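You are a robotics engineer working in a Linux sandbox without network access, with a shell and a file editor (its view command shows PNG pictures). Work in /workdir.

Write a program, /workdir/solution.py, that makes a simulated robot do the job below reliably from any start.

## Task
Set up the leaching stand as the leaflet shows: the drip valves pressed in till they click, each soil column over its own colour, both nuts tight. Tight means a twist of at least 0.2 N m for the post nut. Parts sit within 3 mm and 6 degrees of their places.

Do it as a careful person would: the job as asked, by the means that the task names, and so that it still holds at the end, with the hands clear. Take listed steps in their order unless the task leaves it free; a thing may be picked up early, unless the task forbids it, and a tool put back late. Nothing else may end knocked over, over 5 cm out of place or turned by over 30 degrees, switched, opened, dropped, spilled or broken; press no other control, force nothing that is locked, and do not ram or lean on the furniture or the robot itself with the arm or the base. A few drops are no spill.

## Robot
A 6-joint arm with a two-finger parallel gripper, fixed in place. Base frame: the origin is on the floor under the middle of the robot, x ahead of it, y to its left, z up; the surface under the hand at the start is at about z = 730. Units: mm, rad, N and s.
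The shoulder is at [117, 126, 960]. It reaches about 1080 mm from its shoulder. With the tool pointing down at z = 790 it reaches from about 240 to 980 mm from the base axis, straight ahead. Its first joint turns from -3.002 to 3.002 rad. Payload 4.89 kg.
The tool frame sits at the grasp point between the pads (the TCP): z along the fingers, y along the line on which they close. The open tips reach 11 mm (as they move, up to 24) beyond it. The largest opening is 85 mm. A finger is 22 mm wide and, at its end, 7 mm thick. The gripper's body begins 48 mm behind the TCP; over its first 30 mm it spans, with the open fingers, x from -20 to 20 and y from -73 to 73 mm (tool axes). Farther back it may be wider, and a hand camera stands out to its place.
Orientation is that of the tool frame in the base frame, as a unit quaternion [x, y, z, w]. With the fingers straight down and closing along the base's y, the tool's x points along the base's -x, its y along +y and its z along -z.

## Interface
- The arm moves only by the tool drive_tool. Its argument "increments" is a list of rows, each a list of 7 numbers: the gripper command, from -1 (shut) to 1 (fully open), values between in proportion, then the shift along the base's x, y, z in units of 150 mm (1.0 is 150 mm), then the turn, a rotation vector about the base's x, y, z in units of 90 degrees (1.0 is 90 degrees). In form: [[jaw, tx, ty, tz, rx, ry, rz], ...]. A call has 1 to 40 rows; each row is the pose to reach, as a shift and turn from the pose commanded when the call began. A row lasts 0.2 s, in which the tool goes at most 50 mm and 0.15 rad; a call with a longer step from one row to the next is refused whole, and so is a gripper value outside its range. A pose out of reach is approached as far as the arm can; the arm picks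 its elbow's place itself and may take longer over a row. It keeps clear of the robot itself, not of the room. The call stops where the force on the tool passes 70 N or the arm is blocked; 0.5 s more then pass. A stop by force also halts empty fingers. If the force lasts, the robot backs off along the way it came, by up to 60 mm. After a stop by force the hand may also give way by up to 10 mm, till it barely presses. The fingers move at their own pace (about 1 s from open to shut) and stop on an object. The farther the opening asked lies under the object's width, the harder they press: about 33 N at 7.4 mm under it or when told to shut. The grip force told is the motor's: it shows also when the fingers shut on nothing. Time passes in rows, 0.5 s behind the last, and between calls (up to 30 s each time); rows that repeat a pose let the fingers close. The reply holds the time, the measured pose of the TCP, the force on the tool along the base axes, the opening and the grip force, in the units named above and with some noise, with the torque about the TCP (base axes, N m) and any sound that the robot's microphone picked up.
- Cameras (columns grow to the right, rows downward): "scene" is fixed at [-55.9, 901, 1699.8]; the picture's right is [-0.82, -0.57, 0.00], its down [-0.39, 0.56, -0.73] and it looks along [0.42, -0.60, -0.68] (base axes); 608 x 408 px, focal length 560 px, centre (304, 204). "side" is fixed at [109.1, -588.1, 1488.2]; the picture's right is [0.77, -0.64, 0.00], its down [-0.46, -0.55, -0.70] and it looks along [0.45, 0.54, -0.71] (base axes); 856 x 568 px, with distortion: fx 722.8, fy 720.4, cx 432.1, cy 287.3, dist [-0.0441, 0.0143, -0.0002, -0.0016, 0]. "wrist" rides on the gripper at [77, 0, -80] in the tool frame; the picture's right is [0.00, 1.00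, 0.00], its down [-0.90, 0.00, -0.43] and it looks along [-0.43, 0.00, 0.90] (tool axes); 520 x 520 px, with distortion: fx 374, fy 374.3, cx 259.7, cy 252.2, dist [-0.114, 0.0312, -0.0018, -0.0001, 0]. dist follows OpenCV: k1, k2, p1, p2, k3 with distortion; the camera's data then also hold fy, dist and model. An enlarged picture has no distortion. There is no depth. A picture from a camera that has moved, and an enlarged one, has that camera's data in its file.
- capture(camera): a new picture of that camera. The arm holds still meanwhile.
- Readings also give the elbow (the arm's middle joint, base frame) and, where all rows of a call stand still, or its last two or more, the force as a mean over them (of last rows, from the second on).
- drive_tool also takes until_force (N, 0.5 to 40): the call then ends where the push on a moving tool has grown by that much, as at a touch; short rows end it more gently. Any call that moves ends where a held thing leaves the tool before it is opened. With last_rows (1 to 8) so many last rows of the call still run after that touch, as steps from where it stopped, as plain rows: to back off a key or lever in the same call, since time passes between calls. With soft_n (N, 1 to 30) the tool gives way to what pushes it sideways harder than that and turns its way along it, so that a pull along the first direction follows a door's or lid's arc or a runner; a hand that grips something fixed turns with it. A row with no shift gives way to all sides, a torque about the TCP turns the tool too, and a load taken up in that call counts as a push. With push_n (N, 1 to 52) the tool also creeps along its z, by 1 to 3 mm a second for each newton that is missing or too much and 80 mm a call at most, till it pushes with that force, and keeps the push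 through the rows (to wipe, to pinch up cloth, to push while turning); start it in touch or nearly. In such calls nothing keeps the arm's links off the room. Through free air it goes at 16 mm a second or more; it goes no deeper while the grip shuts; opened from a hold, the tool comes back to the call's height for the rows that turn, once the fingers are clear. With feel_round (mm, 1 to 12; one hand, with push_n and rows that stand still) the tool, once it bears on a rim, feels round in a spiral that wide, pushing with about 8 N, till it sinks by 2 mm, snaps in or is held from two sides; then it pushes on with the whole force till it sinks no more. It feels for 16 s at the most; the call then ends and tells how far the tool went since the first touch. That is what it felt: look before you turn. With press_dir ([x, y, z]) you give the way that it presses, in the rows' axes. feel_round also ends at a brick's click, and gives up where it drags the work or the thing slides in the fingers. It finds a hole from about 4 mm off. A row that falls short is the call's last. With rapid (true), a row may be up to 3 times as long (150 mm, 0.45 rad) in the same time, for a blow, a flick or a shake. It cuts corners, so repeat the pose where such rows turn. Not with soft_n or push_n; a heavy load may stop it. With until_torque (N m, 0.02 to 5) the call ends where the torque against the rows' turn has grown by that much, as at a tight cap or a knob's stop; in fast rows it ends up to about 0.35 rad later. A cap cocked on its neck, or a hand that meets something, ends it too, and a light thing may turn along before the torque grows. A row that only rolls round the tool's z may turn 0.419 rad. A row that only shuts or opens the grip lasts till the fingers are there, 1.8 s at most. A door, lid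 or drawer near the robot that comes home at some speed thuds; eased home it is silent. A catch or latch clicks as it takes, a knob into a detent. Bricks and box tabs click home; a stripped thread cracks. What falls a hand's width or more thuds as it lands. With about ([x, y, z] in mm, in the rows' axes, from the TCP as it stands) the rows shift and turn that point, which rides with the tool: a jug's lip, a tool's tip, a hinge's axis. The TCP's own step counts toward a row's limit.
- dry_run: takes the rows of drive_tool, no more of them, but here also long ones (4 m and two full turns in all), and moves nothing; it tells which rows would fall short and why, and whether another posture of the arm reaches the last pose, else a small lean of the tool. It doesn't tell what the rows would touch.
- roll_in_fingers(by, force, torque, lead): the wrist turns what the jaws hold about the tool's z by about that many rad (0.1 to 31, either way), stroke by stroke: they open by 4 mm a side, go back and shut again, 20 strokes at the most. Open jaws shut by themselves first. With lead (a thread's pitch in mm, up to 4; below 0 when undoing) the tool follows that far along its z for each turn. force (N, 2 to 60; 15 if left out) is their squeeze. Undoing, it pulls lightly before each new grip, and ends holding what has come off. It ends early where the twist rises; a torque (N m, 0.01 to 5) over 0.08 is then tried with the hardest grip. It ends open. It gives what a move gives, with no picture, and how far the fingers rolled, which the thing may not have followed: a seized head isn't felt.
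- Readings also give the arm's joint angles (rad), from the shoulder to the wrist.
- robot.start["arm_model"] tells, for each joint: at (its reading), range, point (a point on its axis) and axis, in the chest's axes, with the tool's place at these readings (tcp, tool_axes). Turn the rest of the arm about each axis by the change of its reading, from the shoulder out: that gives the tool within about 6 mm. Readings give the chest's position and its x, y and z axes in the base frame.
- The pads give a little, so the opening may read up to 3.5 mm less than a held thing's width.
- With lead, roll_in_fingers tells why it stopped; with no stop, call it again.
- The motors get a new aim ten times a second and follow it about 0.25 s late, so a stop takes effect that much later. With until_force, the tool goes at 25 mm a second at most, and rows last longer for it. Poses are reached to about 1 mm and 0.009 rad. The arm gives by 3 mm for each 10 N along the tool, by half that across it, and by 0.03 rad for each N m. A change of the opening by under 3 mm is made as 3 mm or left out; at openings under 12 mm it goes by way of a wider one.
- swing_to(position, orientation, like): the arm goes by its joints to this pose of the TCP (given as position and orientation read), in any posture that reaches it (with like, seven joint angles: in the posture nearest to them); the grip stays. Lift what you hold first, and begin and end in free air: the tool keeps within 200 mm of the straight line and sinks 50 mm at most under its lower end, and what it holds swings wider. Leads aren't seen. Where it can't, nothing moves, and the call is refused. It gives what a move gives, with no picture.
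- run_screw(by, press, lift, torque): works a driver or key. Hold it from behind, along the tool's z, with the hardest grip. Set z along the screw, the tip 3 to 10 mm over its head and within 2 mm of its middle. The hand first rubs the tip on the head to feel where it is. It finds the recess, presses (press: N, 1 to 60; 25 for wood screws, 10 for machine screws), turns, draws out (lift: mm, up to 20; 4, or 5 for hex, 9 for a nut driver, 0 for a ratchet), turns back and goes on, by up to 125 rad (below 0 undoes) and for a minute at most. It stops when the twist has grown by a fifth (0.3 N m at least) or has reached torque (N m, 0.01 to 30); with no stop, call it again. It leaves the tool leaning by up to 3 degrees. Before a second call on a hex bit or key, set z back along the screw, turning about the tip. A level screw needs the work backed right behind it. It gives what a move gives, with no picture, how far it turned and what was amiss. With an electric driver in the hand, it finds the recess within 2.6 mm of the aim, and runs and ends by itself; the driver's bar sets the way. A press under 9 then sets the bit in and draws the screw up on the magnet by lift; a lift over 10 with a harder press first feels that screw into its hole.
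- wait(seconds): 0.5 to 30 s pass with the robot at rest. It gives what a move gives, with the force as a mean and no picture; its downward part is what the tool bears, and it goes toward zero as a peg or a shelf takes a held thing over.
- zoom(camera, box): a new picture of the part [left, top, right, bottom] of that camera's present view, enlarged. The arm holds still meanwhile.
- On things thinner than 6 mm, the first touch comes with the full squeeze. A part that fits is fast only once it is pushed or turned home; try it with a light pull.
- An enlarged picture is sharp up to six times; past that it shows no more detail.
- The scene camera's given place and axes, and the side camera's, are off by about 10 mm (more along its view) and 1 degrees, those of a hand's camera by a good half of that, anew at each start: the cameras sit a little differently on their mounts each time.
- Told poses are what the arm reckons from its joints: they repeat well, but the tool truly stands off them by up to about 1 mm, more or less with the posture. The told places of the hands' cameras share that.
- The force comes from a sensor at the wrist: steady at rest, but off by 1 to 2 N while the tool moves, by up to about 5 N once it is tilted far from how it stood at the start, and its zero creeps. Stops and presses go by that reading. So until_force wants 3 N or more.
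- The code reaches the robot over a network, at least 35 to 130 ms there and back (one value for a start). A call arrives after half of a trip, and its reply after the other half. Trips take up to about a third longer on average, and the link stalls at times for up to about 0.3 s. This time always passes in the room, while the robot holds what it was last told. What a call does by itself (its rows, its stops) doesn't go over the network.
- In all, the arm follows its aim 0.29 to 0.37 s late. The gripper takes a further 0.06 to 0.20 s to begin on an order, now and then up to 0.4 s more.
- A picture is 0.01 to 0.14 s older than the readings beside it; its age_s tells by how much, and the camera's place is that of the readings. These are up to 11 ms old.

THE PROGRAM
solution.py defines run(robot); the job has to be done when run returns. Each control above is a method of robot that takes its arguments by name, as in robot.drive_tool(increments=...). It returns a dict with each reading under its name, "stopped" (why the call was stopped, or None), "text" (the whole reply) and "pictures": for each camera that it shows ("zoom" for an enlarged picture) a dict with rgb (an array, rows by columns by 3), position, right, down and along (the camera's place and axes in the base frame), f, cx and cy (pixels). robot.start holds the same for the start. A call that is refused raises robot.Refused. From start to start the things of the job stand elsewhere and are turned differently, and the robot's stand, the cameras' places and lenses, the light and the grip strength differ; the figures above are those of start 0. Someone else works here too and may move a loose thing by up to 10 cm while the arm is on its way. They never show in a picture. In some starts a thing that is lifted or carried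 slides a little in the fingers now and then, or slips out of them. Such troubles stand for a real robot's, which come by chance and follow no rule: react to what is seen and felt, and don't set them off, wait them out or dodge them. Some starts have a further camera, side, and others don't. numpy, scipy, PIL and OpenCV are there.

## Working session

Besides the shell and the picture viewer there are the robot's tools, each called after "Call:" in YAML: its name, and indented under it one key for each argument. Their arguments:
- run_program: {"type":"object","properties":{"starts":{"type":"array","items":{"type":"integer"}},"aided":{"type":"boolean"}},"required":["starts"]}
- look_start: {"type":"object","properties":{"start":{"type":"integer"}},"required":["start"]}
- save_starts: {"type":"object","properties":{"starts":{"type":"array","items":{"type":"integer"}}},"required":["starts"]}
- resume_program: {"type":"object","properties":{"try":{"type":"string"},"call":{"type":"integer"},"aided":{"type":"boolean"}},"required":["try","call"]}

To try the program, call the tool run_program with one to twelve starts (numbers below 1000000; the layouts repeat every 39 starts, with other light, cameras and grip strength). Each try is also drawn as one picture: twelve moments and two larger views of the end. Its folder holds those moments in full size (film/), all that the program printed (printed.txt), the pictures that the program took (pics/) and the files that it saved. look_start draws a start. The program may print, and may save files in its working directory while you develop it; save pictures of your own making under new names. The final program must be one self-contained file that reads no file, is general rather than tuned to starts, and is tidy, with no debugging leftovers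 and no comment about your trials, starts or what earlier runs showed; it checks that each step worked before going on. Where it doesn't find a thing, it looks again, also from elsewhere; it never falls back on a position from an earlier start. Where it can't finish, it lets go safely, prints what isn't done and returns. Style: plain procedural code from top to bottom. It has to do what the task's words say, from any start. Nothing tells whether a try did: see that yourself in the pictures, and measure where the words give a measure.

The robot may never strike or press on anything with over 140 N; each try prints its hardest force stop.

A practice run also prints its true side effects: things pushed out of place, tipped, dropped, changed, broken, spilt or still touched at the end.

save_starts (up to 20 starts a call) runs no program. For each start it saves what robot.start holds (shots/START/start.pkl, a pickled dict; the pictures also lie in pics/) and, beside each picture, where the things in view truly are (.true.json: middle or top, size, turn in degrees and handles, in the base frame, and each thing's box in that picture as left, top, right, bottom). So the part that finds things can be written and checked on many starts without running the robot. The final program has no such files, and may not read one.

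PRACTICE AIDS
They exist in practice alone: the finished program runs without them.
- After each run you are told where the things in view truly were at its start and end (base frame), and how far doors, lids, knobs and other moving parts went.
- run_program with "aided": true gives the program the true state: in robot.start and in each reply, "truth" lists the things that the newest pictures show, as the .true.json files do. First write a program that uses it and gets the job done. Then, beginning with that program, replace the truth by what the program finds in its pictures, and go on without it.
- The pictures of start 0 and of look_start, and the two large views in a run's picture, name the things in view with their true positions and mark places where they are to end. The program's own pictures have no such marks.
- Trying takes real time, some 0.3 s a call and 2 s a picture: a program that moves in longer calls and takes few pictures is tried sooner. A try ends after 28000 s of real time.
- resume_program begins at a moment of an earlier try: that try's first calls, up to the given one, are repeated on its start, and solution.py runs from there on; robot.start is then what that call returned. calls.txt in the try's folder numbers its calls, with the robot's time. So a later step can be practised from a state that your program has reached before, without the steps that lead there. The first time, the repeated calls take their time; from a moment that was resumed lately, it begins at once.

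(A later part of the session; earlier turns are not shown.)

```bash
cd /workdir; sed -n 1,430p solution.py
```

```text
"""Sets up the soil leaching stand: vials, valve bar, drip valves, guide bar, nuts, columns, cups.

Everything is found with the wrist camera, by fitting the outlines of known shapes to picture edges.
A thing is a dict with its kind, its place p and its axes R; lengths are in mm, angles in rad.
"""
from functools import lru_cache
from itertools import product

import cv2
import numpy as np
from numpy.lib.stride_tricks import sliding_window_view
from scipy.spatial.transform import Rotation

# ---------------------------------------------------------------- geometry

X, Y, Z = np.eye(3)
DOWN = np.diag([-1.0, 1.0, -1.0])
DEG = np.pi / 180


def spin(vector):
    return cv2.Rodrigues(np.asarray(vector, float))[0]


def spin_of(R):
    return Rotation.from_matrix(R).as_rotvec()


def length(v):
    return np.sqrt(np.einsum("...k,...k", v, v))


def unit(v):
    return v / np.maximum(length(v), 1e-9)[..., None]


def axes_along(axis):
    """Axes whose z is the given direction and whose y is level."""
    axis = unit(np.asarray(axis, float))
    side = unit(np.cross(Z, axis)) if abs(axis[2]) < 0.99999 else Y
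    return np.column_stack([np.cross(side, axis), side, axis])


def tilt_of(R):
    return np.arccos(np.clip(R[2, 2], -1, 1))


def thing_at(kind, p, R=np.eye(3)):
    return {"kind": kind, "shape": SHAPES[kind], "p": np.array(p, float), "R": np.array(R, float)}


def moved(thing, shift, turn, pivot):
    """A copy of the thing, turned about the pivot and shifted."""
    return dict(thing, p=pivot + shift + spin(turn) @ (thing["p"] - pivot), R=spin(turn) @ thing["R"])


def to_world(thing, points):
    return np.asarray(points, float) @ thing["R"].T + thing["p"]


def to_local(thing, points):
    return (np.asarray(points, float) - thing["p"]) @ thing["R"]


# ---------------------------------------------------------------- shapes

def rectangle(x0, x1, y0, y1, z, corner=0.0):
    return [(x0 + corner, y, z, x1 - corner, y, z) for y in (y0, y1)] + \
           [(x, y0 + corner, z, x, y1 - corner, z) for x in (x0, x1)]


def circle(x, y, r, z, step):
    angle = np.linspace(0, 2 * np.pi, max(12, int(2 * np.pi * r / step)), endpoint=False)
    out = np.column_stack([np.cos(angle), np.sin(angle), 0 * angle])
    return out * r + (x, y, z), np.cross(Z, out)


def make_shape(rods=(), boxes=(), bores=(), rings=(), sunk=(), lines=(), tints=(), step=2.5):
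    """Upright rods (x, y, r, z0, z1) and boxes (x0, x1, y0, y1, z0, z1) less their bores, with their visible edges:
    rings (x, y, r, z), rings sunk under a chamfer and lines (from, to), and coloured spots (x, y, z, tint)."""
    edges = [(np.zeros((0, 3)), np.zeros((0, 3)))] + [circle(*ring, min(step, 2.5)) for ring in sunk]
    sunk_count = sum(len(points) for points, _ in edges)
    edges += [circle(*ring, min(step, 2.5)) for ring in rings]
    for a, b in np.reshape(lines, (-1, 2, 3)):
        count = max(2, int(length(b - a) / step))
        edges.append((a + np.outer((np.arange(count) + 0.5) / count, b - a), np.tile(unit(b - a), (count, 1))))
    flanks = [(x, y, z, r, side) for x, y, r, z0, z1 in rods for side in (-1, 1)
              for z in np.linspace(z0 + 1.6, z1 - 1.6, max(2, int((z1 - z0) / min(step, 2.5))))]
    return {"rods": np.reshape(rods, (-1, 5)).astype(float), "boxes": np.reshape(boxes, (-1, 3, 2)).astype(float),
            "points": np.vstack([e[0] for e in edges]), "tangents": np.vstack([e[1] for e in edges]),
            "bores": np.reshape(bores, (-1, 5)), "flanks": np.reshape(flanks, (-1, 5)), "sunk": sunk_count,
            "spots": np.reshape([t[:3] for t in tints], (-1, 3)).astype(float), "tints": [t[3] for t in tints]}


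def turned_shape(steps, rings, tints=()):
    """A round part, standing on its origin, from steps (r, z0, z1), rings (r, z) and tinted rings (r, z, tint)."""
    return make_shape(rods=[(0, 0, *s) for s in steps], rings=[(0, 0, *r) for r in rings], step=2.0,
                      tints=[(*spot, tint) for r, z, tint in tints for spot in circle(0, 0, r, z, 20)[0][::2]])


TABLE = 730.0
MAT = 8.0
COLOURS = ("red", "yellow", "green", "blue")
STATIONS = (-82.5, -27.5, 27.5, 82.5)
POSTS = (-130.0, 130.0)
DECK, VALVE_SHOULDER, GUIDE_SHOULDER, POST_TOP = 22.0, 72.0, 135.0, 155.0
LEAFLET_LEAN = spin(30 * DEG * Y)
LEAFLET_PATCHES = (-48.5, -83.5, -118.5, -153.5)
SOCKETS = (("valve", -44, 10), ("column", 111, MAT))
MAT_TINTS = [(x, y, MAT, "slate") for x in range(-140, 141, 20) for y in (-110, -70, -30)]

SHAPES = {
    "stand": make_shape(
        boxes=[(-145, 145, -40, 40, 0, DECK)],
        rods=[(x, 0, *step) for x in POSTS for step in
              ((8, DECK, VALVE_SHOULDER), (5.5, VALVE_SHOULDER, GUIDE_SHOULDER), (2.9, GUIDE_SHOULDER, POST_TOP))],
        bores=[(x, 0, 15.3, 9, 60) for x in STATIONS],
        rings=[(x, 0, 16.8, DECK) for x in STATIONS],
        sunk=[(x, 0, 15.3, DECK - 1.5) for x in STATIONS],
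        lines=rectangle(-145, 145, -40, 40, DECK, 5)
        + [line for x in STATIONS for line in rectangle(x - 18, x + 18, -40, -24, DECK, 1)[1:]],
        tints=[(x + dx, -32, DECK, colour) for x, colour in zip(STATIONS, COLOURS) for dx in range(-14, 15, 4)]),
    "holder mat": make_shape(
        boxes=[(-149, 149, -120, 120, 0, MAT)],
        rods=[(x, y, r, MAT, top) for y in STATIONS for x, r, top in ((-44, 9.5, 26), (111, 17.6, 38))],
        bores=[(x, y, r, MAT, 70) for y in STATIONS for x, r in ((-44, 4.3), (111, 12.5))],
        rings=[(x, y, r, top) for y in STATIONS
               for x, r, top in ((-44, 9.5, 26), (-44, 4.3, 26), (111, 17.6, 38), (111, 12.5, 38))],
        lines=rectangle(-149, 149, -120, 120, MAT, 5), tints=MAT_TINTS, step=5),
    "rail mat": make_shape(
        boxes=[(-149, 149, -120, 120, 0, MAT)] + [(x - 4, x + 4, -11, 111, MAT, 15) for x in (-56, 56)],
        lines=rectangle(-149, 149, -120, 120, MAT, 5)
        + [line for x in (-56, 56) for line in rectangle(x - 4, x + 4, -11, 111, 15)], tints=MAT_TINTS, step=5),
    "leaflet": make_shape(
        boxes=[(0, 60, -210, 210, 0, 297)],
        lines=[(0, -200, z, 0, 200, z) for z in (0, 8.5, 100, 181.5)] + [(0, y, 9, 0, y, 260) for y in (-209, 0, 209)]
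        + [(0, -9, z, 0, -192, z) for z in (23, 76)],
        tints=[(0, y + dy, 29, colour) for y, colour in zip(LEAFLET_PATCHES, COLOURS) for dy in range(-8, 9, 2)],
        step=5),
    "valve bar": make_shape(
        boxes=[(-145, 145, -18, 18, 0, 12)],
        sunk=[(x, 0, 4.1, 10.9) for x in STATIONS] + [(x, 0, 5.8, 10.8) for x in POSTS],
        lines=rectangle(-100, 100, -16.1, -12.8, 12) + rectangle(-100, 100, 12.8, 16.1, 12)
        + [(k * 103, y, 12, k * 139, y, 12) for k in (-1, 1) for y in (-18, 18)]
        + [(x, -12, 12, x, 12, 12) for x in (-145, 145)]),
    "guide bar": make_shape(
        boxes=[(-145, 145, -20, 20, 0, 10)],
        sunk=[(x, 0, 12.3, 8.8) for x in STATIONS] + [(x, 0, 3.3, 8.8) for x in POSTS],
        lines=rectangle(-145, 145, -20, 20, 10, 5)),
    "vial": make_shape(rods=[(0, 0, 15, 0, 55)], sunk=[(0, 0, 15.1, 51)], step=2.0,
                       rings=[(0, 0, 14.9, 1.2), (0, 0, 15.2, 44), (0, 0, 13, 55), (0, 0, 15, 55)]),
    "valve": turned_shape([(4, 0, 16), (10, 16, 32), (8.5, 32, 42)],
                          [(3, 0.1), (9.9, 16.1), (9.9, 31.9), (8.4, 41.9), (5.2, 42)],
                          [(8.5, 20, "orange"), (6, 27, "orange")]),
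    "nut": turned_shape([(8.5, 0, 5.5), (13.5, 5.5, 15)], [(13.5, 5.5), (13.1, 15), (3.9, 15), (8.5, 0), (3.9, 0)],
                        [(7, 10, "dark"), (11, 10, "dark")]),
    "column": turned_shape([(3, 0, 8), (12, 8, 83)], [(3, 0), (12, 8), (12, 43), (12, 83), (10, 83)],
                           [(8, z, "sleeve") for z in (50, 63, 78)]),
    "cup": turned_shape([(9.5, 0, 10), (18, 10, 40)], [(8, 0), (18, 10), (18, 40), (16, 40)]),
}
KIT = {"column": 4, "valve": 4, "cup": 4, "nut": 2, "vial": 4, "valve bar": 1, "guide bar": 1}


def is_round(thing):
    return not len(thing["shape"]["boxes"])


def height_of(kind):
    shape = SHAPES[kind]
    return max([*shape["rods"][:, 4], *shape["boxes"][:, 2, 1]])


def middle(thing):
    return thing["p"] + (thing["R"][:, 2] * height_of(thing["kind"]) / 2 if thing["kind"] in KIT else 0)


def turned_over(part):
    return dict(part, p=2 * middle(part) - part["p"], R=part["R"] @ DOWN)


def signed_distance(gaps):
    return length(np.maximum(gaps, 0)) + np.minimum(gaps.max(-1), 0)


def rod_distance(local, x, y, r, z0, z1):
    radial = np.hypot(local[..., 0] - x, local[..., 1] - y) - r
    return signed_distance(np.stack([radial, np.abs(local[..., 2] - (z0 + z1) / 2) - (z1 - z0) / 2], -1))


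def distance_to(thing, points):
    """How far points are from the thing's surface; below zero inside it."""
    shape, local = thing["shape"], to_local(thing, points)
    nearest = np.min([signed_distance(np.abs(local - box.mean(1)) - np.ptp(box, axis=1) / 2) for box in shape["boxes"]]
                     + [rod_distance(local, *rod) for rod in shape["rods"]], axis=0)
    return np.max([nearest] + [-rod_distance(local, *bore) for bore in shape["bores"]], axis=0)


def lattice(box, step):
    return np.array(list(product(*[np.linspace(a, b, int(np.ceil((b - a) / step)) + 1) for a, b in box])))


@lru_cache(None)
def skin(kind):
    """Points all over a part, in its own axes."""
    shape = SHAPES[kind]
    return np.vstack([lattice(box, 12) for box in shape["boxes"]]
                     + [circle(x, y, r, z, 6)[0] for x, y, r, z0, z1 in shape["rods"]
                        for z, in lattice([(z0, z1)], 10)])


def lowest(thing):
    return to_world(thing, skin(thing["kind"]))[:, 2].min()


# ---------------------------------------------------------------- outlines and their fit to pictures

def crossings(shape, starts, rays, grow):
    """How far along rays, given in the shape's axes, they enter and leave each piece; one that misses leaves first."""
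    start, ray = starts[:, None, :], rays[:, None, :] + 1e-7
    rods, boxes = shape["rods"], shape["boxes"]
    off = start[..., :2] - rods[:, :2]
    a = (ray[..., :2] ** 2).sum(-1)
    b = (off * ray[..., :2]).sum(-1)
    root = np.sqrt(np.maximum(b * b - a * ((off ** 2).sum(-1) - (rods[:, 2] + grow) ** 2), 0))
    bottom = (rods[:, 3] - grow - start[..., 2]) / ray[..., 2]
    top = (rods[:, 4] + grow - start[..., 2]) / ray[..., 2]
    enter = np.maximum((-b - root) / a, np.minimum(bottom, top))
    leave = np.minimum((-b + root) / a, np.maximum(bottom, top))
    if not len(boxes):
        return enter, leave
    low, high = (boxes[..., 0] - grow - start) / ray, (boxes[..., 1] + grow - start) / ray
    return np.hstack([enter, np.minimum(low, high).max(-1)]), np.hstack([leave, np.maximum(low, high).min(-1)])


def blocked(shape, points, eye, grow):
    """Which points, given in the shape's axes, the shape hides from the eye."""
    enter, leave = crossings(shape, points, eye - points, grow)
    return (np.maximum(enter, 0) < np.minimum(leave, 1)).any(1)


def outline(thing, eye, others=()):
    """Points and tangents of the edges of a thing that can be seen from the eye."""
    shape, near = thing["shape"], to_local(thing, eye)
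    flanks = shape["flanks"]
    towards = near[:2] - flanks[:, :2]
    angle = np.arctan2(towards[:, 1], towards[:, 0])
    angle += flanks[:, 4] * np.arccos(np.minimum(1, flanks[:, 3] / np.maximum(length(towards), 1e-6)))
    sides = flanks[:, :3] + flanks[:, 3:4] * np.column_stack([np.cos(angle), np.sin(angle), 0 * angle])
    points = np.vstack([shape["points"], sides])
    tangents = np.vstack([shape["tangents"], np.tile(Z, (len(sides), 1))])
    seen = ~blocked(shape, points + np.outer(np.arange(len(points)) < shape["sunk"], 4 * Z), near, -0.12)
    points, tangents = to_world(thing, points[seen]), tangents[seen] @ thing["R"].T
    for other in others:
        seen = ~blocked(other["shape"], to_local(other, points), to_local(other, eye), other.get("veil", 0.6))
        points, tangents = points[seen], tangents[seen]
    return points, tangents


def project(view, points):
    """Pixels and depths of points."""
    local = (points - view["eye"]) @ view["axes"]
    depth = np.maximum(local[..., 2], 1.0)
    return local[..., :2] * (view["f"] / depth)[..., None] + view["centre"], depth


def in_picture(view, pixels, border=3):
    height, width = view["rgb"].shape[:2]
    return ((pixels >= border) & (pixels <= (width - 1 - border, height - 1 - border))).all(-1)


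def aim_of(view, z):
    """The point at height z that the middle of the picture shows."""
    ray = view["axes"] @ np.r_[np.array(view["rgb"].shape[1::-1]) / 2 - view["centre"], view["f"]]
    return view["eye"] + ray * (z - view["eye"][2]) / ray[2]


def sample(image, pixels):
    pixels = np.asarray(pixels, np.float32)
    flat = pixels.reshape(len(pixels), -1, 2)
    values = cv2.remap(image, flat, None, cv2.INTER_LINEAR, borderMode=cv2.BORDER_REPLICATE)
    return values.reshape(pixels.shape[:-1] + image.shape[2:])


def mount_camera(view, error):
    """Sets the view's true place from the told one and the mount's error (shift and turn, camera axes)."""
    view["eye"] = view["told_eye"] + view["told_axes"] @ error[:3]
    view["axes"] = view["told_axes"] @ spin(error[3:])


def make_view(picture, error):
    """A picture with its camera; its tones are log brightness, red against green and yellow against blue."""
    u, _, vt = np.linalg.svd(np.column_stack([picture["right"], picture["down"], picture["along"]]))
    view = {"rgb": picture["rgb"], "f": picture["f"], "centre": np.array([picture["cx"], picture["cy"]]),
            "told_eye": np.array(picture["position"], float), "told_axes": u @ vt, "veils": []}
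    mount_camera(view, error)
    logs = np.log(cv2.GaussianBlur(view["rgb"].astype(np.float32), (0, 0), 0.8) + 14)
    view["tones"] = logs @ np.array([[0.33, 0.8, 0.5], [0.34, -0.8, 0.5], [0.33, 0, -1.0]], np.float32)
    steps = length(view["tones"][::4, 2:] - view["tones"][::4, :-2]) / 2
    view["grain"] = max(0.002, float(np.median(steps)))
    return view


def edges_near(view, points, tangents, reach):
    """Scans the picture across an outline, so many mm to either side. Gives the scanned points, the direction
    in space that is across the outline, and the offsets (mm) and strengths (0 to 1) of the edges met."""
    pixels, depth = project(view, points)
    along = project(view, points + tangents)[0] - pixels
    scale = view["f"] / depth
    weight = np.minimum(length(along) / scale, 1)
    keep = in_picture(view, pixels) & (weight > 0.1)
    if "unexplained" in view and keep.any():
        keep &= sample(view["unexplained"], pixels) > 0
    if keep.sum() < 4:
        return None
    points, pixels, along, scale, weight = points[keep], pixels[keep], unit(along[keep]), scale[keep], weight[keep]
    normal = along[:, ::-1] * (1, -1)
    stride = max(1.0, reach * np.median(scale) / 16)
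    half = int(reach * np.median(scale) / stride) + 3
    line = pixels[:, None] + (np.arange(-half, half + 1) * stride)[:, None] * normal[:, None]
    spread = max(1.2, 0.4 * np.median(scale))
    lanes = [sample(view["tones"], line + k * spread * along[:, None]) for k in (-1, 0, 1)]
    profile = sum(lanes) / 3
    across = length(profile[:, 2:] - profile[:, :-2]) / 2
    lengthwise = length(lanes[2] - lanes[0])[:, 2:-2] / (2 * spread) * stride
    before, here, after = across[:, :-2], across[:, 1:-1], across[:, 2:]
    clean = np.maximum(here - 1.5 * np.maximum(lengthwise - view["grain"], 0) - 0.8 * view["grain"], 0)
    strength = ((here > before) & (here >= after)) * clean / (clean + 2 * view["grain"])
    fine = np.clip(0.5 * (before - after) / np.minimum(before - 2 * here + after, -1e-9), -0.5, 0.5)
    offsets = (np.arange(2 - half, half - 1) + fine) * (stride / scale)[:, None]
    slope = (pixels - view["centre"]) / view["f"]
    direction = np.column_stack([normal, -(normal * slope).sum(1)]) @ view["axes"].T
    return {"points": points, "direction": direction, "offsets": offsets, "strength": strength,
            "weight": weight, "pixel": 1 / scale}


def scan(thing, views, others, reach):
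    """The edges near the thing's outline, for each view that shows it."""
    found = []
    for view in views:
        edges = edges_near(view, *outline(thing, view["eye"], list(others) + view["veils"]), reach)
        if edges is not None:
            found.append((view, edges))
    return found


def match(edges, shifts, tolerance):
    """For each outline point, once moved across by so much: its best edge's offset, and how well that agrees."""
    width = np.hypot(tolerance, 0.7 * edges["pixel"])[:, None]
    merit = edges["strength"] * np.exp(-0.5 * ((edges["offsets"] - shifts[:, None]) / width) ** 2)
    rows, best = np.arange(len(merit)), merit.argmax(1)
    return edges["offsets"][rows, best], merit[rows, best]


def solve_step(scans, slopes, reach, stiffness, strayed):
    """The change of the unknowns that best lays the outlines on edges; slopes tell how each moves the points."""
    change = np.zeros(len(stiffness))
    for tolerance in reach * np.array([0.6, 0.45, 0.33, 0.25, 0.18]):
        normal, pull = np.diag(stiffness), -stiffness * strayed
        for (_, edges), slope in zip(scans, slopes):
            offset, merit = match(edges, slope @ change, tolerance)
            weight = merit * edges["weight"] / (0.3 + edges["pixel"] ** 2 + tolerance ** 2)
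            normal = normal + slope.T @ (slope * weight[:, None])
            pull = pull + slope.T @ (weight * offset)
        change = np.linalg.solve(normal, pull)
    return change


def rigid_slopes(edges, pivot, axes):
    direction = edges["direction"]
    return np.hstack([direction @ axes, np.cross(edges["points"] - pivot, direction) @ axes])


def in_sight(thing, view, others):
    """The share of the thing's outline in a picture that isn't hidden."""
    shown = [in_picture(view, project(view, outline(thing, view["eye"], veils)[0])[0]).sum()
             for veils in (list(others) + view["veils"], ())]
    return shown[0] / max(shown[1], 1)


def support(thing, views, others=()):
    """How much of the thing's outline lies on edges, from 0 to 1. What is hidden counts a little against it."""
    got = 0.0
    total = 4 + 0.2 * sum(in_picture(view, project(view, outline(thing, view["eye"])[0])[0]).sum() for view in views)
    for _, edges in scan(thing, views, others, 1.0):
        got += match(edges, 0 * edges["weight"], 0.4)[1] @ edges["weight"]
        total += 0.8 * edges["weight"].sum()
    return got / total


def fit(thing, views, others=(), reaches=(5, 3, 1.5), play=(20, 20, 20, 0.5, 0.5, 0.5), axes=np.eye(3), pivot=None):
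    """A copy of the thing, moved onto the edges in the views. Play is how far it may well be off:
    shifts along, then turns about, the given axes."""
    pivot = middle(thing) if pivot is None else pivot
    strayed = np.zeros(6)
    for reach in reaches:
        scans = scan(thing, views, others, reach)
        slopes = [rigid_slopes(edges, pivot, axes) for _, edges in scans]
        change = solve_step(scans, slopes, reach, 1 / np.square(play), strayed)
        strayed += change
        thing = moved(thing, axes @ change[:3], axes @ change[3:], pivot)
        pivot = pivot + axes @ change[:3]
    return dict(thing, support=support(thing, views, others))


def calibrate(stand, error, views):
    """Fits the stand and the error of the camera's mount together, from first guesses of both."""
    stand, error = dict(stand), error.copy()
    play = np.array([30, 30, 0.01, 1e-4, 1e-4, 0.3, 6, 6, 6, 0.012, 0.012, 0.012])
    for reach in (18, 14, 10, 7, 4, 2.5, 1.5, 1.2):
        scans = scan(stand, views, (), reach)
        slopes = [np.hstack([rigid_slopes(edges, stand["p"], np.eye(3)),
                             -rigid_slopes(edges, view["eye"], view["axes"])]) for view, edges in scans]
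        change = solve_step(scans, slopes, reach, 1 / play ** 2, np.r_[np.zeros(6), error])
        stand["p"], stand["R"] = stand["p"] + change[:3], spin(change[5] * Z) @ stand["R"]
        error += change[6:]
        for view in views:
            mount_camera(view, error)
    stand["support"] = support(stand, views)
    return stand, error


# ---------------------------------------------------------------- search for things in pictures

HUES = {"red": (36, 13, 0.3), "orange": (62, 9, 0.45), "yellow": (82, 10, 0.45),
        "green": (155, 35, 0.15), "blue": (246, 20, 0.3), "slate": (235, 45, 0.04)}
PLANES = [*range(8), *HUES, "sleeve", "dark"]
CELL, TILE, PLAN = 2.0, 18, 400
GROUNDS = ("stand", "holder mat", "rail mat")
ON_TABLE = (20, 20, 0.01, 1e-5, 1e-5, 0.2)
```

```bash
cd /workdir; sed -n 431,890p solution.py
```

```text
def tint_masks(view, tones):
    """Where the given tones of a view show each tint."""
    red, yellow = tones[..., 1] - view["white"][1], tones[..., 2] - view["white"][2]
    hue, strength = np.arctan2(yellow, red) / DEG % 360, np.hypot(red, yellow)
    masks = {tint: (np.abs(hue - mid) < play) & (strength > least) for tint, (mid, play, least) in HUES.items()}
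    masks["sleeve"] = np.any([masks[colour] for colour in COLOURS], axis=0)
    masks["dark"] = (tones[..., 0] < view["white"][0] - 0.6) & (strength < 0.13)
    return masks


def tint_shares(thing, views):
    """For each tint, how often the thing's coloured spots show it; under None, how often they show their own."""
    spots, tints = to_world(thing, thing["shape"]["spots"]), thing["shape"]["tints"]
    counts, total = dict.fromkeys([None, *PLANES[8:]], 0.0), 1e-6
    for view in views if tints else ():
        pixels = project(view, spots)[0]
        inside = in_picture(view, pixels)
        masks = tint_masks(view, sample(view["tones"], pixels))
        masks[None] = np.array([masks[tint][k] for k, tint in enumerate(tints)])
        counts = {tint: counts[tint] + masks[tint][inside].sum() for tint in counts}
        total += inside.sum()
    return {tint: count / total for tint, count in counts.items()}


def explain(view, known):
    """A copy of the view with masks of the pixels that are off the known things' edges, and that these don't cover."""
    unexplained, uncovered = np.ones((2, *view["rgb"].shape[:2]), np.uint8)
    for thing in list(known) + view["veils"]:
        points, tangents = outline(thing, view["eye"])
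        strokes = project(view, np.stack([points - 2.5 * tangents, points + 2.5 * tangents], 1))[0]
        cv2.polylines(unexplained, strokes.clip(-9000, 9000).round().astype(np.int32), False, 0, 4)
        pieces = [lattice(box, 400) for box in thing["shape"]["boxes"] if thing["kind"] not in GROUNDS]
        pieces += [np.vstack([circle(x, y, r, z, 6)[0] for z in ends]) for x, y, r, *ends in thing["shape"]["rods"]]
        for piece in pieces:
            hull = cv2.convexHull(project(view, to_world(thing, piece))[0].clip(-9000, 9000).astype(np.int32))
            cv2.fillConvexPoly(uncovered, hull, 0)
            if is_round(thing) or thing["kind"] in ("leaflet", "fingers"):
                cv2.fillConvexPoly(unexplained, hull, 0)
    return dict(view, unexplained=unexplained, uncovered=uncovered)


def without_long_edges(view):
    """A copy of an explained view in which straight edges, longer than any round part, count as explained too."""
    lines = cv2.createLineSegmentDetector(cv2.LSD_REFINE_NONE).detect((40 * view["tones"][..., 0]).astype(np.uint8))[0]
    ends = np.reshape([] if lines is None else lines, (-1, 2, 2))
    long = length(ends[:, 0] - ends[:, 1]) > 90 * view["f"] / length(aim_of(view, TABLE) - view["eye"])
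    return dict(view, unexplained=cv2.polylines(view["unexplained"].copy(), ends[long].astype(np.int32), False, 0, 8))


def evidence(view):
    """Planes that speak for or against an edge in each of eight directions, and each tint, at each pixel.
    They are silent where known things explain the picture."""
    tones = view["tones"]
    gx, gy = cv2.Sobel(tones, -1, 1, 0, scale=0.125), cv2.Sobel(tones, -1, 0, 1, scale=0.125)
    ones = np.ones(3, np.float32)
    along, aslant = (cv2.GaussianBlur(part @ ones, (0, 0), 1.6) for part in (gy * gy - gx * gx, -2 * gx * gy))
    power = np.hypot(along, aslant) + 1e-12
    clean = np.maximum(np.sqrt(power) - 0.6 * view["grain"], 0)
    strength = view["unexplained"] * clean / (clean + view["grain"])
    planes = [cv2.dilate(strength * np.maximum((along * cos + aslant * sin) / power, 0) ** 2, np.ones((5, 5)))
              for cos, sin, _ in circle(0, 0, 1, 0, np.pi / 8)[0][::2].tolist()]
    planes = [planes[k] - 0.5 * planes[k - 4] + 0.1 for k in range(8)]
    planes += [cv2.blur(mask.astype(np.float32), (3, 3)) for mask in tint_masks(view, tones).values()]
    weight = view["unexplained"] * np.where(view["uncovered"], 100, 35).astype(np.float32)
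    return [(plane - 0.3) * weight for plane in planes]


def from_above(view, planes, corner, cell, size):
    """The planes laid onto a level grid that begins at the corner; its rows run along y, its columns along x."""
    lens = np.array([[view["f"], 0, view["centre"][0]], [0, view["f"], view["centre"][1]], [0, 0, 1]])
    warp = lens @ view["axes"].T @ np.column_stack([cell * X, cell * Y, corner - view["eye"]])
    return np.array([cv2.warpPerspective(plane, warp, tuple(size), flags=cv2.WARP_INVERSE_MAP | cv2.INTER_LINEAR)
                     for plane in planes])


def ground_seen(views, z):
    """The corner of the area that the views look at, at height z, and its size."""
    aims = np.array([aim_of(view, z) for view in views])
    return aims.min(0) - (230, 230, 0), np.ptp(aims, axis=0)[:2] + 460


def direction_planes(steps):
    return np.round(np.arctan2(steps[..., 1], steps[..., 0]) / (np.pi / 8)).astype(int) % 8


def guess_flat(kind, views, rest, count):
    """Likely poses of a thing that rests at the given height, by the pattern of its main face."""
    shape = SHAPES[kind]
    lean = LEAFLET_LEAN if kind == "leaflet" else np.eye(3)
    points, tangents, spots = (shape[key] @ lean.T for key in ("points", "tangents", "spots"))
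    face = spots[0, 2] if len(spots) else shape["boxes"][0, 2, 1]
    on_face = np.flatnonzero(np.abs(points[:, 2] - face) < 8)
    on_face = on_face[::max(1, len(on_face) // 90)]
    pivot = points[on_face].mean(0) * (1, 1, 0)
    points, tangents = np.vstack([points[on_face], spots]) - pivot, tangents[on_face]
    cell = 3.0
    rim = int(length(points[:, :2]).max() / cell) + 2
    corner, extent = ground_seen(views, rest + face)
    columns, rows = (extent / cell).astype(int)
    total, seen = 0, 0.5
    for view in views:
        planes = evidence(view)
        aim = aim_of(view, rest + face)
        order = direction_planes(project(view, aim + circle(0, 0, 1, 0, np.pi / 8)[0][:8])[0] - project(view, aim)[0])
        layers = [planes[k] for k in order] + planes[8:] + [np.ones_like(planes[0])]
        plan = from_above(view, layers, corner - (rim * cell, rim * cell, 0), cell, (columns + 2 * rim, rows + 2 * rim))
        total, seen = total + plan[:-1], seen + plan[-1]
    fused = np.array([(plane + cv2.dilate(plane, np.ones((3, 3)))) / 2 for plane in total / seen]).astype(np.int16)
    guesses = []
    for yaw in np.arange(0, 180 if "bar" in kind else 360, 2.5) * DEG:
        turn = spin(yaw * Z)
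        layers = [*direction_planes(tangents @ turn.T), *map(PLANES.index, shape["tints"])]
        score = np.zeros((rows, columns), np.int16)
        for layer, (u, v, _) in zip(layers, np.round(points @ turn.T / cell).astype(int) + rim):
            score += fused[layer, v:v + rows, u:u + columns]
        for _ in range(2):
            v, u = np.unravel_index(score.argmax(), score.shape)
            guesses.append((score[v, u], corner + (u * cell, v * cell, -face) - turn @ pivot, turn @ lean))
            score[max(v - 15, 0):v + 15, max(u - 15, 0):u + 15] = -9999
    return best_guesses(kind, guesses, count, 0)


def best_guesses(kind, guesses, count, axis, known=()):
    """The best guesses that aren't inside known things, and differ in place or in the direction of the given axis."""
    kept = []
    for score, p, R in sorted(guesses, key=lambda guess: -guess[0]):
        thing = dict(thing_at(kind, p, R), score=score)
        near = [other for other in kept if length(middle(other) - middle(thing)) < 22]
        alike = any(other["R"][:, axis] @ R[:, axis] > 0.85 and abs(other["p"][2] - p[2]) < 6 for other in near)
        if len(near) < 4 and not alike and standoff(thing, neighbours(known, thing, 40), 0) > -5:
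            kept.append(thing)
        if len(kept) == count:
            break
    return kept


@lru_cache(None)
def stencils(kind):
    """A round part's outline about its middle, as points and tangents, seen from 0 to 180 degrees off its axis."""
    part = thing_at(kind, -Z * height_of(kind) / 2)
    outlines = [outline(part, spin(aspect * DEG * Y) @ Z * 380) for aspect in range(0, 181, 5)]
    return np.array([np.array(both)[:, np.linspace(0, len(both[0]) - 1, 48).astype(int)] for both in outlines])


@lru_cache(None)
def rest_poses(kind):
    """Axes in which a round part may stand, lie or lean, and the height of its middle in each."""
    tilts = {"cup": (48, 90), "nut": (25, 48, 90), "valve": (65, 90, 112), "vial": (68, 90), "column": (70, 90)}[kind]
    axes = [Z, -Z] + [spin(yaw * DEG * Z) @ spin(tilt * DEG * Y) @ Z for tilt in tilts
                      for yaw in range(0, 360, 12 if tilt == 90 and kind != "nut" else 24)]
    heights = [axis[2] * height_of(kind) / 2 - lowest(thing_at(kind, 0 * Z, axes_along(axis))) for axis in axes]
    return np.array(axes), np.array(heights)


def tile_scores(kind, view, plan, origin, centre):
    """The evidence for a round part in each of its rest poses, at each cell of the tile round the centre."""
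    axes, heights = rest_poses(kind)
    towards = unit(view["eye"] - centre - 20 * Z + 0.01 * X)
    cosine = axes @ towards
    across = unit(towards - axes * cosine[:, None])
    frames = np.stack([across, np.cross(axes, across), axes], 1)
    stencil = stencils(kind)[np.round(np.arccos(cosine.clip(-1, 1)) / (5 * DEG)).astype(int)]
    middles = (centre + np.outer(heights, Z))[:, None]
    points = stencil[:, 0] @ frames + middles
    layers = direction_planes(project(view, points + stencil[:, 1] @ frames)[0] - project(view, points)[0])
    shape = SHAPES[kind]
    points = np.hstack([points, (shape["spots"] - Z * height_of(kind) / 2) @ frames + middles])
    layers = np.hstack([layers, np.tile([*map(PLANES.index, shape["tints"])], (len(axes), 1)).astype(int)])
    rays = points - view["eye"]
    cells = (view["eye"] + rays * (origin[2] - view["eye"][2]) / rays[..., 2:] - origin) / CELL - TILE // 2
    cells = np.round(cells).astype(int).clip(0, PLAN - TILE)
    return sliding_window_view(plan, (TILE, TILE), (1, 2))[layers, cells[..., 1], cells[..., 0]].sum(1, dtype=np.int16)


def floors_near(known, place, reach):
    """Heights of the level tops, the table's included, on which something may rest near the place."""
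    heights, covered = [], TABLE - 1
    for thing in known:
        if not is_round(thing) and tilt_of(thing["R"]) < 0.2:
            box = thing["shape"]["boxes"][0]
            outside = (np.abs(to_local(thing, place)) - box[:, 1])[:2].max()
            top = thing["p"][2] + box[2, 1]
            heights += [top] * int(outside < reach)
            covered = max(covered, top - 1) if outside < -reach else covered
    return [height for height in heights + [TABLE] if height > covered]


def guess_round(kind, views, plans, known, count):
    """Likely poses of round parts of a kind, from each view's plan of evidence."""
    corner, extent = ground_seen(views, TABLE + 20)
    axes, heights = rest_poses(kind)
    telltale = sorted(set(map(PLANES.index, SHAPES[kind]["tints"]))) or list(range(8))
    guesses = []
    reach = 30 if kind == "column" else TILE
    centres = corner + [(x, y, 0) for x, y in product(*(np.arange(0, size, CELL * TILE) for size in extent))]
    in_view = [in_picture(view, project(view, centres)[0], 8) for view in views]
    for k, centre in enumerate(centres):
        sources, lively = [], 0
        for view, (plan, origin), shown in zip(views, plans, in_view):
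            if shown[k]:
                u, v = ((centre - origin)[:2] / CELL).astype(int).clip(reach, PLAN - reach)
                sources.append((view, plan, origin))
                lively += (plan[telltale, v - reach:v + reach, u - reach:u + reach] > 20).sum() > 12 * len(telltale)
        for floor in floors_near(known, centre, 24) if lively > 0.3 * len(sources) else ():
            centre[2] = floor
            scores = sum(tile_scores(kind, *source, centre) for source in sources) / (len(sources) + 0.7)
            for pose in np.argsort(-scores.max((1, 2)))[:4]:
                v, u = np.unravel_index(scores[pose].argmax(), (TILE, TILE))
                place = centre + ((u - TILE // 2) * CELL, (v - TILE // 2) * CELL, heights[pose])
                R = axes_along(axes[pose])
                if scores[pose, v, u] > 0:
                    guesses.append((scores[pose, v, u], place - axes[pose] * height_of(kind) / 2, R))
    return best_guesses(kind, guesses, count, 2, known)


def plan_of(view):
    origin = aim_of(view, TABLE + 28) - (PLAN * CELL / 2, PLAN * CELL / 2, 0)
    return from_above(view, evidence(view), origin, CELL, (PLAN, PLAN)).astype(np.int8), origin


def neighbours(known, thing, reach):
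    return [other for other in known if other is not thing and distance_to(other, middle(thing)) < reach]


def showing(views, thing, border=0):
    return [view for view in views if not is_round(thing) or in_picture(view, project(view, middle(thing))[0], border)]


def coverage(thing, views):
    """The share of the thing that two pictures show; what only one shows counts by half."""
    points = to_world(thing, thing["shape"]["points"])
    return np.mean(np.minimum(sum(in_picture(view, project(view, points)[0]) / 2 for view in views), 1))


def standoff(part, known, floor=TABLE):
    """The least distance of a part from the table and other things; below zero where it would be inside them."""
    points = to_world(part, np.vstack([skin(part["kind"]), Z * height_of(part["kind"]) / 2]))
    return min([points[:, 2].min() - floor] + [distance_to(other, points).min() for other in known])


def judge(guess, views, known):
    """The guess fitted to the views, with its merit: how well its outline, tints and rest agree with them."""
    views = showing(views, guess)
    if guess["kind"] not in KIT:
        thing = fit(guess, views, known, (9, 5, 3, 1.5), ON_TABLE)
        return dict(thing, merit=thing["support"] * coverage(thing, views))
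    others = neighbours(known, guess, 70 if is_round(guess) else 170)
    thing = fit(guess, views, others, (6, 3.5) if is_round(guess) else (9, 5), (20, 20, 0.05, 0.002, 0.002, 0.5))
    thing = fit(thing, views, others, (2.5, 1.5) if tilt_of(guess["R"]) < 0.05 and is_round(guess) else (5, 3, 1.5))
    if is_round(thing) and tilt_of(thing["R"]) < 6 * DEG:
        thing = fit(dict(thing, R=np.eye(3)), views, others, (2.5, 1.5), (5, 5, 5, 1e-4, 1e-4, 1e-4))
    shares = tint_shares(thing, views)
    if thing["kind"] == "column":
        thing["colour"] = max(COLOURS, key=shares.get)
    expected = 0.15 if thing["kind"] == "valve" and abs(thing["R"][2, 2]) > 0.9 else 0.6
    tinted = min(1.0, 0.2 + shares[None] / expected) if thing["shape"]["tints"] else 1.0
    resting = np.clip(1.3 - abs(standoff(thing, others)) / 6, 0.3, 1)
    likely = 0.3 if length(thing["p"][:2]) > 1150 else 0.75 if thing["R"][2, 2] < -0.8 else 1.0
    return dict(thing, merit=thing["support"] * tinted * resting * likely * coverage(thing, views))


def reconsider(part, views, known):
    """A round part whose fit is only fair is tried in all rest poses at its place; gives one that is clearly better."""
    if not is_round(part) or not 0.18 < part["merit"] < 0.5:
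        return part
    bulk = skin(part["kind"]).mean(0)
    centre, fits = to_world(part, bulk), []
    for axis, floor in product(rest_poses(part["kind"])[0], floors_near(known, centre, 10)):
        turned = dict(part, p=centre - axes_along(axis) @ bulk, R=axes_along(axis))
        fits.append(judge(moved(turned, (floor - lowest(turned)) * Z, 0 * Z, centre), views, known))
    fits = sorted(fits, key=lambda thing: -thing["merit"])[:4]
    fits += [judge(dict(pose, p=pose["p"] + shift * pose["R"][:, 2]), views, known)
             for thing in fits for pose in (thing, turned_over(thing)) for shift in (-5, 5)]
    return max([part, *fits], key=lambda thing: thing["merit"] + 0.05 * (thing is part))


def accept(guesses, views, known, wanted, least):
    """Fits the guesses and gives the best ones that have a place of their own, as many of each kind as wanted."""
    fits, taken = sorted((judge(guess, views, known) for guess in guesses), key=lambda thing: -thing["merit"]), []
    if least < 0.35:
        fits[:3] = [reconsider(thing, views, known) for thing in fits[:3]]
    for thing in sorted(fits, key=lambda thing: -thing["merit"]):
        room = sum(other["kind"] == thing["kind"] for other in taken) < wanted[thing["kind"]]
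        apart = all(length(middle(thing) - middle(other)) > 13 for other in taken) and standoff(thing, taken, 0) > -5
        if room and apart and thing["merit"] > least:
            taken.append(thing)
    return taken


def find_bars(views, known, wanted, least):
    views = [explain(view, known) for view in views]
    rests = (12,) if least > 0.4 else (0, 25, 45, 70, 105)
    guesses = [guess for kind in wanted for rest in rests for guess in guess_flat(kind, views, TABLE + rest, 4)]
    return accept(guesses, views, known, wanted, least)


def socket_guesses(views, known, wanted):
    """Poses of the wanted parts in those sockets of the holder mat that are in view and not known to be taken."""
    guesses = [thing_at(kind, to_world(mat, (x, y, z))) for mat in known if mat["kind"] == "holder mat"
               for kind, x, z in SOCKETS if kind in wanted for y in STATIONS]
    return [guess for guess in guesses if showing(views, guess) and standoff(guess, neighbours(known, guess, 40)) > -5]


def find_rounds(views, known, wanted, least):
    views = [without_long_edges(explain(view, known)) for view in views]
    plans, spare = [plan_of(view) for view in views], 16 if least > 0.35 else 40
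    guesses = [guess for kind in wanted for guess in guess_round(kind, views, plans, known, spare + 3 * wanted[kind])]
    return accept(guesses + socket_guesses(views, known, wanted), views, known, wanted, least)


def find_parts(views, known, wanted, lowest_merit):
    """Searches the views for so many parts of each kind: the plain ones first, then the rest in what these leave."""
    found, bars, rounds = [], ("valve bar", "guide bar"), ("column", "valve", "cup", "nut", "vial")
    for kinds, least in ((bars, 0.5), (rounds[:3], 0.42), (bars, 0.35), (rounds, 0.38), (rounds, 0.3), (rounds, 0.2)):
        short = {kind: wanted.get(kind, 0) - sum(part["kind"] == kind for part in found) for kind in kinds}
        short = {kind: count for kind, count in short.items() if count > 0}
        if short and least >= lowest_merit:
            found += (find_bars if kinds is bars else find_rounds)(views, known + found, short, least)
    return found


# ---------------------------------------------------------------- the arm, the hand and the room that they need

ARM_BASE = np.array([60.0, 0.0, 960.0])
UPPER_ARM, FOREARM, WRIST_ASIDE, WRIST_LINK, WRIST_CAP, HAND_LENGTH = 425.0, 392.0, 134.0, 100.0, 35.0, 242.0
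JOINT_RANGES = np.array([(-2.0, 2.0), (-1.2, 1.8), (0.3, 2.72), (-0.9, 4.55), (0.35, 2.8), (-2.97, 2.97)])
CAMERA_PLACE = np.array([77.0, 0.0, -80.0])
CAMERA_AXES = np.array([[0, 1, 0], [-0.9027, 0, -0.4303], [-0.4303, 0, 0.9027]]).T
GROUND_CORNER, GROUND_SIZE = np.array([100, -800]), np.array([1200, 1600])
MARGINS = (1, 2, 4, 8, 16, 64)
ROOMY, WIDE, ARM_WIDE = 3, 4, 5


def posture(p, R):
    """For tool poses: the joint angles, their least margin to the ends of their ranges, and points along the arm."""
    p, R = np.reshape(p, (-1, 3)), np.reshape(R, (-1, 3, 3))
    tool_x, tool_z = R[..., 0], R[..., 2]
    wrist = p - HAND_LENGTH * tool_z - ARM_BASE
    base = np.arctan2(wrist[:, 1], wrist[:, 0]) - np.arcsin(WRIST_ASIDE / np.maximum(length(wrist[:, :2]), 135))
    ahead = np.column_stack([np.cos(base), np.sin(base), 0 * base])
    aside = np.cross(Z, ahead)
    pitch = np.arctan2(-(tool_z * ahead).sum(1), -tool_z[:, 2])
    link = np.cos(pitch)[:, None] * ahead - np.outer(np.sin(pitch), Z)
    knuckle = wrist - WRIST_LINK * link
    out, up = (knuckle * ahead).sum(1), knuckle[:, 2]
    bend = np.arccos(((out ** 2 + up ** 2 - UPPER_ARM ** 2 - FOREARM ** 2) / (2 * UPPER_ARM * FOREARM)).clip(-1, 1))
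    shoulder = np.arctan2(out, up) - np.arctan2(FOREARM * np.sin(bend), UPPER_ARM + FOREARM * np.cos(bend))
    swing = np.arccos((tool_z * aside).sum(1).clip(-1, 1))
    roll = np.arctan2((tool_x * np.cross(link, tool_z)).sum(1), -(tool_x * link).sum(1))
    joints = np.column_stack([base, shoulder, bend, shoulder + bend - pitch, swing, roll])
    margin = np.minimum(joints - JOINT_RANGES[:, 0], JOINT_RANGES[:, 1] - joints).min(1)
    elbow = UPPER_ARM * (np.sin(shoulder)[:, None] * ahead + np.outer(np.cos(shoulder), Z))
    chain = [elbow, knuckle - WRIST_ASIDE * aside, knuckle, wrist]
    points = [a + share * (b - a) for a, b in zip(chain, chain[1:]) for share in (0.5, 0.75, 1.0)]
    return joints, margin, np.stack(points + [knuckle - WRIST_CAP * link], 1) + ARM_BASE


def tool_poses(joints):
    """The tool's places and axes for rows of joint angles."""
    base, shoulder, bend, wrist, swing, roll = joints.T[..., None]
    ahead = np.cos(base) * X + np.sin(base) * Y
    aside = np.cross(Z, ahead)
    link = np.cos(shoulder + bend - wrist) * ahead - np.sin(shoulder + bend - wrist) * Z
    tool_z = np.cos(swing) * aside + np.sin(swing) * np.cross(aside, link)
    tool_x = np.sin(roll) * np.cross(link, tool_z) - np.cos(roll) * link
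    p = ARM_BASE + WRIST_ASIDE * aside + WRIST_LINK * link + HAND_LENGTH * tool_z
    for size, angle in ((UPPER_ARM, shoulder), (FOREARM, shoulder + bend)):
        p = p + size * (np.sin(angle) * ahead + np.cos(angle) * Z)
    return p, np.stack([tool_x, np.cross(tool_z, tool_x), tool_z], -1)


def tool_tilt(R):
    return np.arccos((-R[..., 2, 2]).clip(-1, 1))


def strain(p, R, headroom):
    """A cost of tool poses for leaning and for nearing the arm's limits, there and so far above."""
    margin = np.minimum(posture(p, R)[1], posture(p + headroom * Z, R)[1])
    cost = (tool_tilt(R) / (45 * DEG)) ** 2 + np.maximum(0.25 - margin, 0) * 4
    return np.where(margin > 0.06, cost, np.inf)


def tip_reach(width):
    """How far the fingertips reach beyond the grasp point at this opening."""
    return np.sqrt(57.5 ** 2 - (width / 2 - 5.7) ** 2) - 33


def finger_boxes(width):
    """The pads, their backs, the knuckles and the links at this opening, in the tool's axes."""
    half, tip = width / 2, tip_reach(width)
    boxes = [(11, half, half + 7.5, tip - 38, tip), (8, half + 7, half + 13.5, tip - 42, tip - 6),
             (14.5, half + 2, half + 30, tip - 60, tip - 41), (19.5, 0, 55 + half / 3, -105, min(tip - 58, -44))]
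    return np.reshape([(-x, x, *sorted((side * y0, side * y1)), z0, z1)
                       for x, y0, y1, z0, z1 in boxes for side in (-1, 1)], (-1, 3, 2))


@lru_cache(None)
def hand_points(opening, shut):
    """Points all over the hand and the room that its pads sweep as they shut to the given width.
    The fourth column is the first of the margins that suits a point's spacing."""
    boxes = finger_boxes(opening)
    boxes[:2, 2, 1] = tip_reach(shut)
    boxes[0, 1, 1], boxes[1, 1, 0] = -shut / 2, shut / 2
    fine = np.vstack([lattice(box, step) for box, step in zip(boxes, (5.5, 5.5, 7.5, 7.5))])
    body = [(-32, 32, -40, 40, -105, -78), (-55, -28, -24, 24, -125, -82), (69, 97, -14, 14, -109, -79),
            (40, 70, -12, 12, -126, -98)]
    coarse = np.vstack([lattice(box, 15) for box in [*boxes[4:], *np.reshape(body, (-1, 3, 2))]]
                       + [circle(0, 0, 39 if z > -170 else 45, z, 15)[0] for z in range(-220, -100, 15)])
    return np.vstack([np.insert(fine, 3, 0, 1), np.insert(coarse, 3, ROOMY, 1)])


@lru_cache(80)
def tops_of(kind, place, axes):
    """The cells of the ground under a thing, and the height of its top over each."""
    thing = thing_at(kind, place, np.reshape(axes, (3, 3)))
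    corners = to_world(thing, skin(kind))[:, :2] - GROUND_CORNER
    low, high = np.clip([corners.min(0) - 2, corners.max(0) + 3], 0, GROUND_SIZE).astype(int)
    cells = np.mgrid[low[0]:high[0], low[1]:high[1]].reshape(2, -1)
    starts = to_local(thing, np.insert(cells.T + GROUND_CORNER, 2, 0, 1))
    enter, leave = crossings(thing["shape"], starts, thing["R"][2:], 0)
    return tuple(cells), np.where(enter < leave, leave, 0).max(1)


def relief(things, floor=TABLE):
    """Maps of the height of what is highest over each mm of the table, widened by each of the margins."""
    maps = np.full((len(MARGINS), *GROUND_SIZE), floor, np.float32)
    for thing in things:
        cells, tops = tops_of(thing["kind"], tuple(thing["p"]), tuple(thing["R"].flat))
        maps[-1][cells] = np.maximum(maps[-1][cells], tops)
    for level, more in enumerate(np.diff([0, *MARGINS])):
        form = cv2.MORPH_RECT if level == ARM_WIDE else cv2.MORPH_ELLIPSE
        maps[level] = cv2.dilate(maps[level - 1], cv2.getStructuringElement(form, (2 * more + 1, 2 * more + 1)))
    return maps


def height_over(maps, level, points):
    cells = (points[..., :2] - (GROUND_CORNER - 0.5)).astype(int).clip(0, GROUND_SIZE - 1)
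    return points[..., 2] - maps[level, cells[..., 0], cells[..., 1]]


def air_under(p, R, hand, maps, level):
    """For tool poses: how far the hand could sink before it meets the map of the given margin, or the arm its map."""
    points = hand[:, :3] @ R.transpose(0, 2, 1) + p[:, None]
    gaps = height_over(maps, np.maximum(level, hand[:, 3].astype(int)), points) - hand[:, 3]
    return np.minimum(gaps.min(1), height_over(maps, ARM_WIDE, posture(p, R)[2]).min(1) - MARGINS[ARM_WIDE])


def crowding(p, R, hand, maps):
    """A cost of tool poses for coming near things, there or on the way straight down to them,
    and for things that hide the fingertips from the camera."""
    costs, free, tips = np.full(len(p), np.inf), np.arange(len(p)), hand[hand[:, 2] > 5]
    for points, level, cost in ((tips, 0, np.inf), (hand, 0, 4), (hand, 1, 2), (hand, 2, 0.6), (hand, 3, 0)):
        free = free[air_under(p[free], R[free], points, maps, level) > 1.0]
        costs[free] = cost
    sight = np.linspace(20 * Z, CAMERA_PLACE, 10)[3:-1] @ R.transpose(0, 2, 1) + p[:, None]
    return costs + 0.8 * (height_over(maps, ROOMY, sight).min(1) < 0)


# ---------------------------------------------------------------- plans for grasping, releasing and pushing
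```

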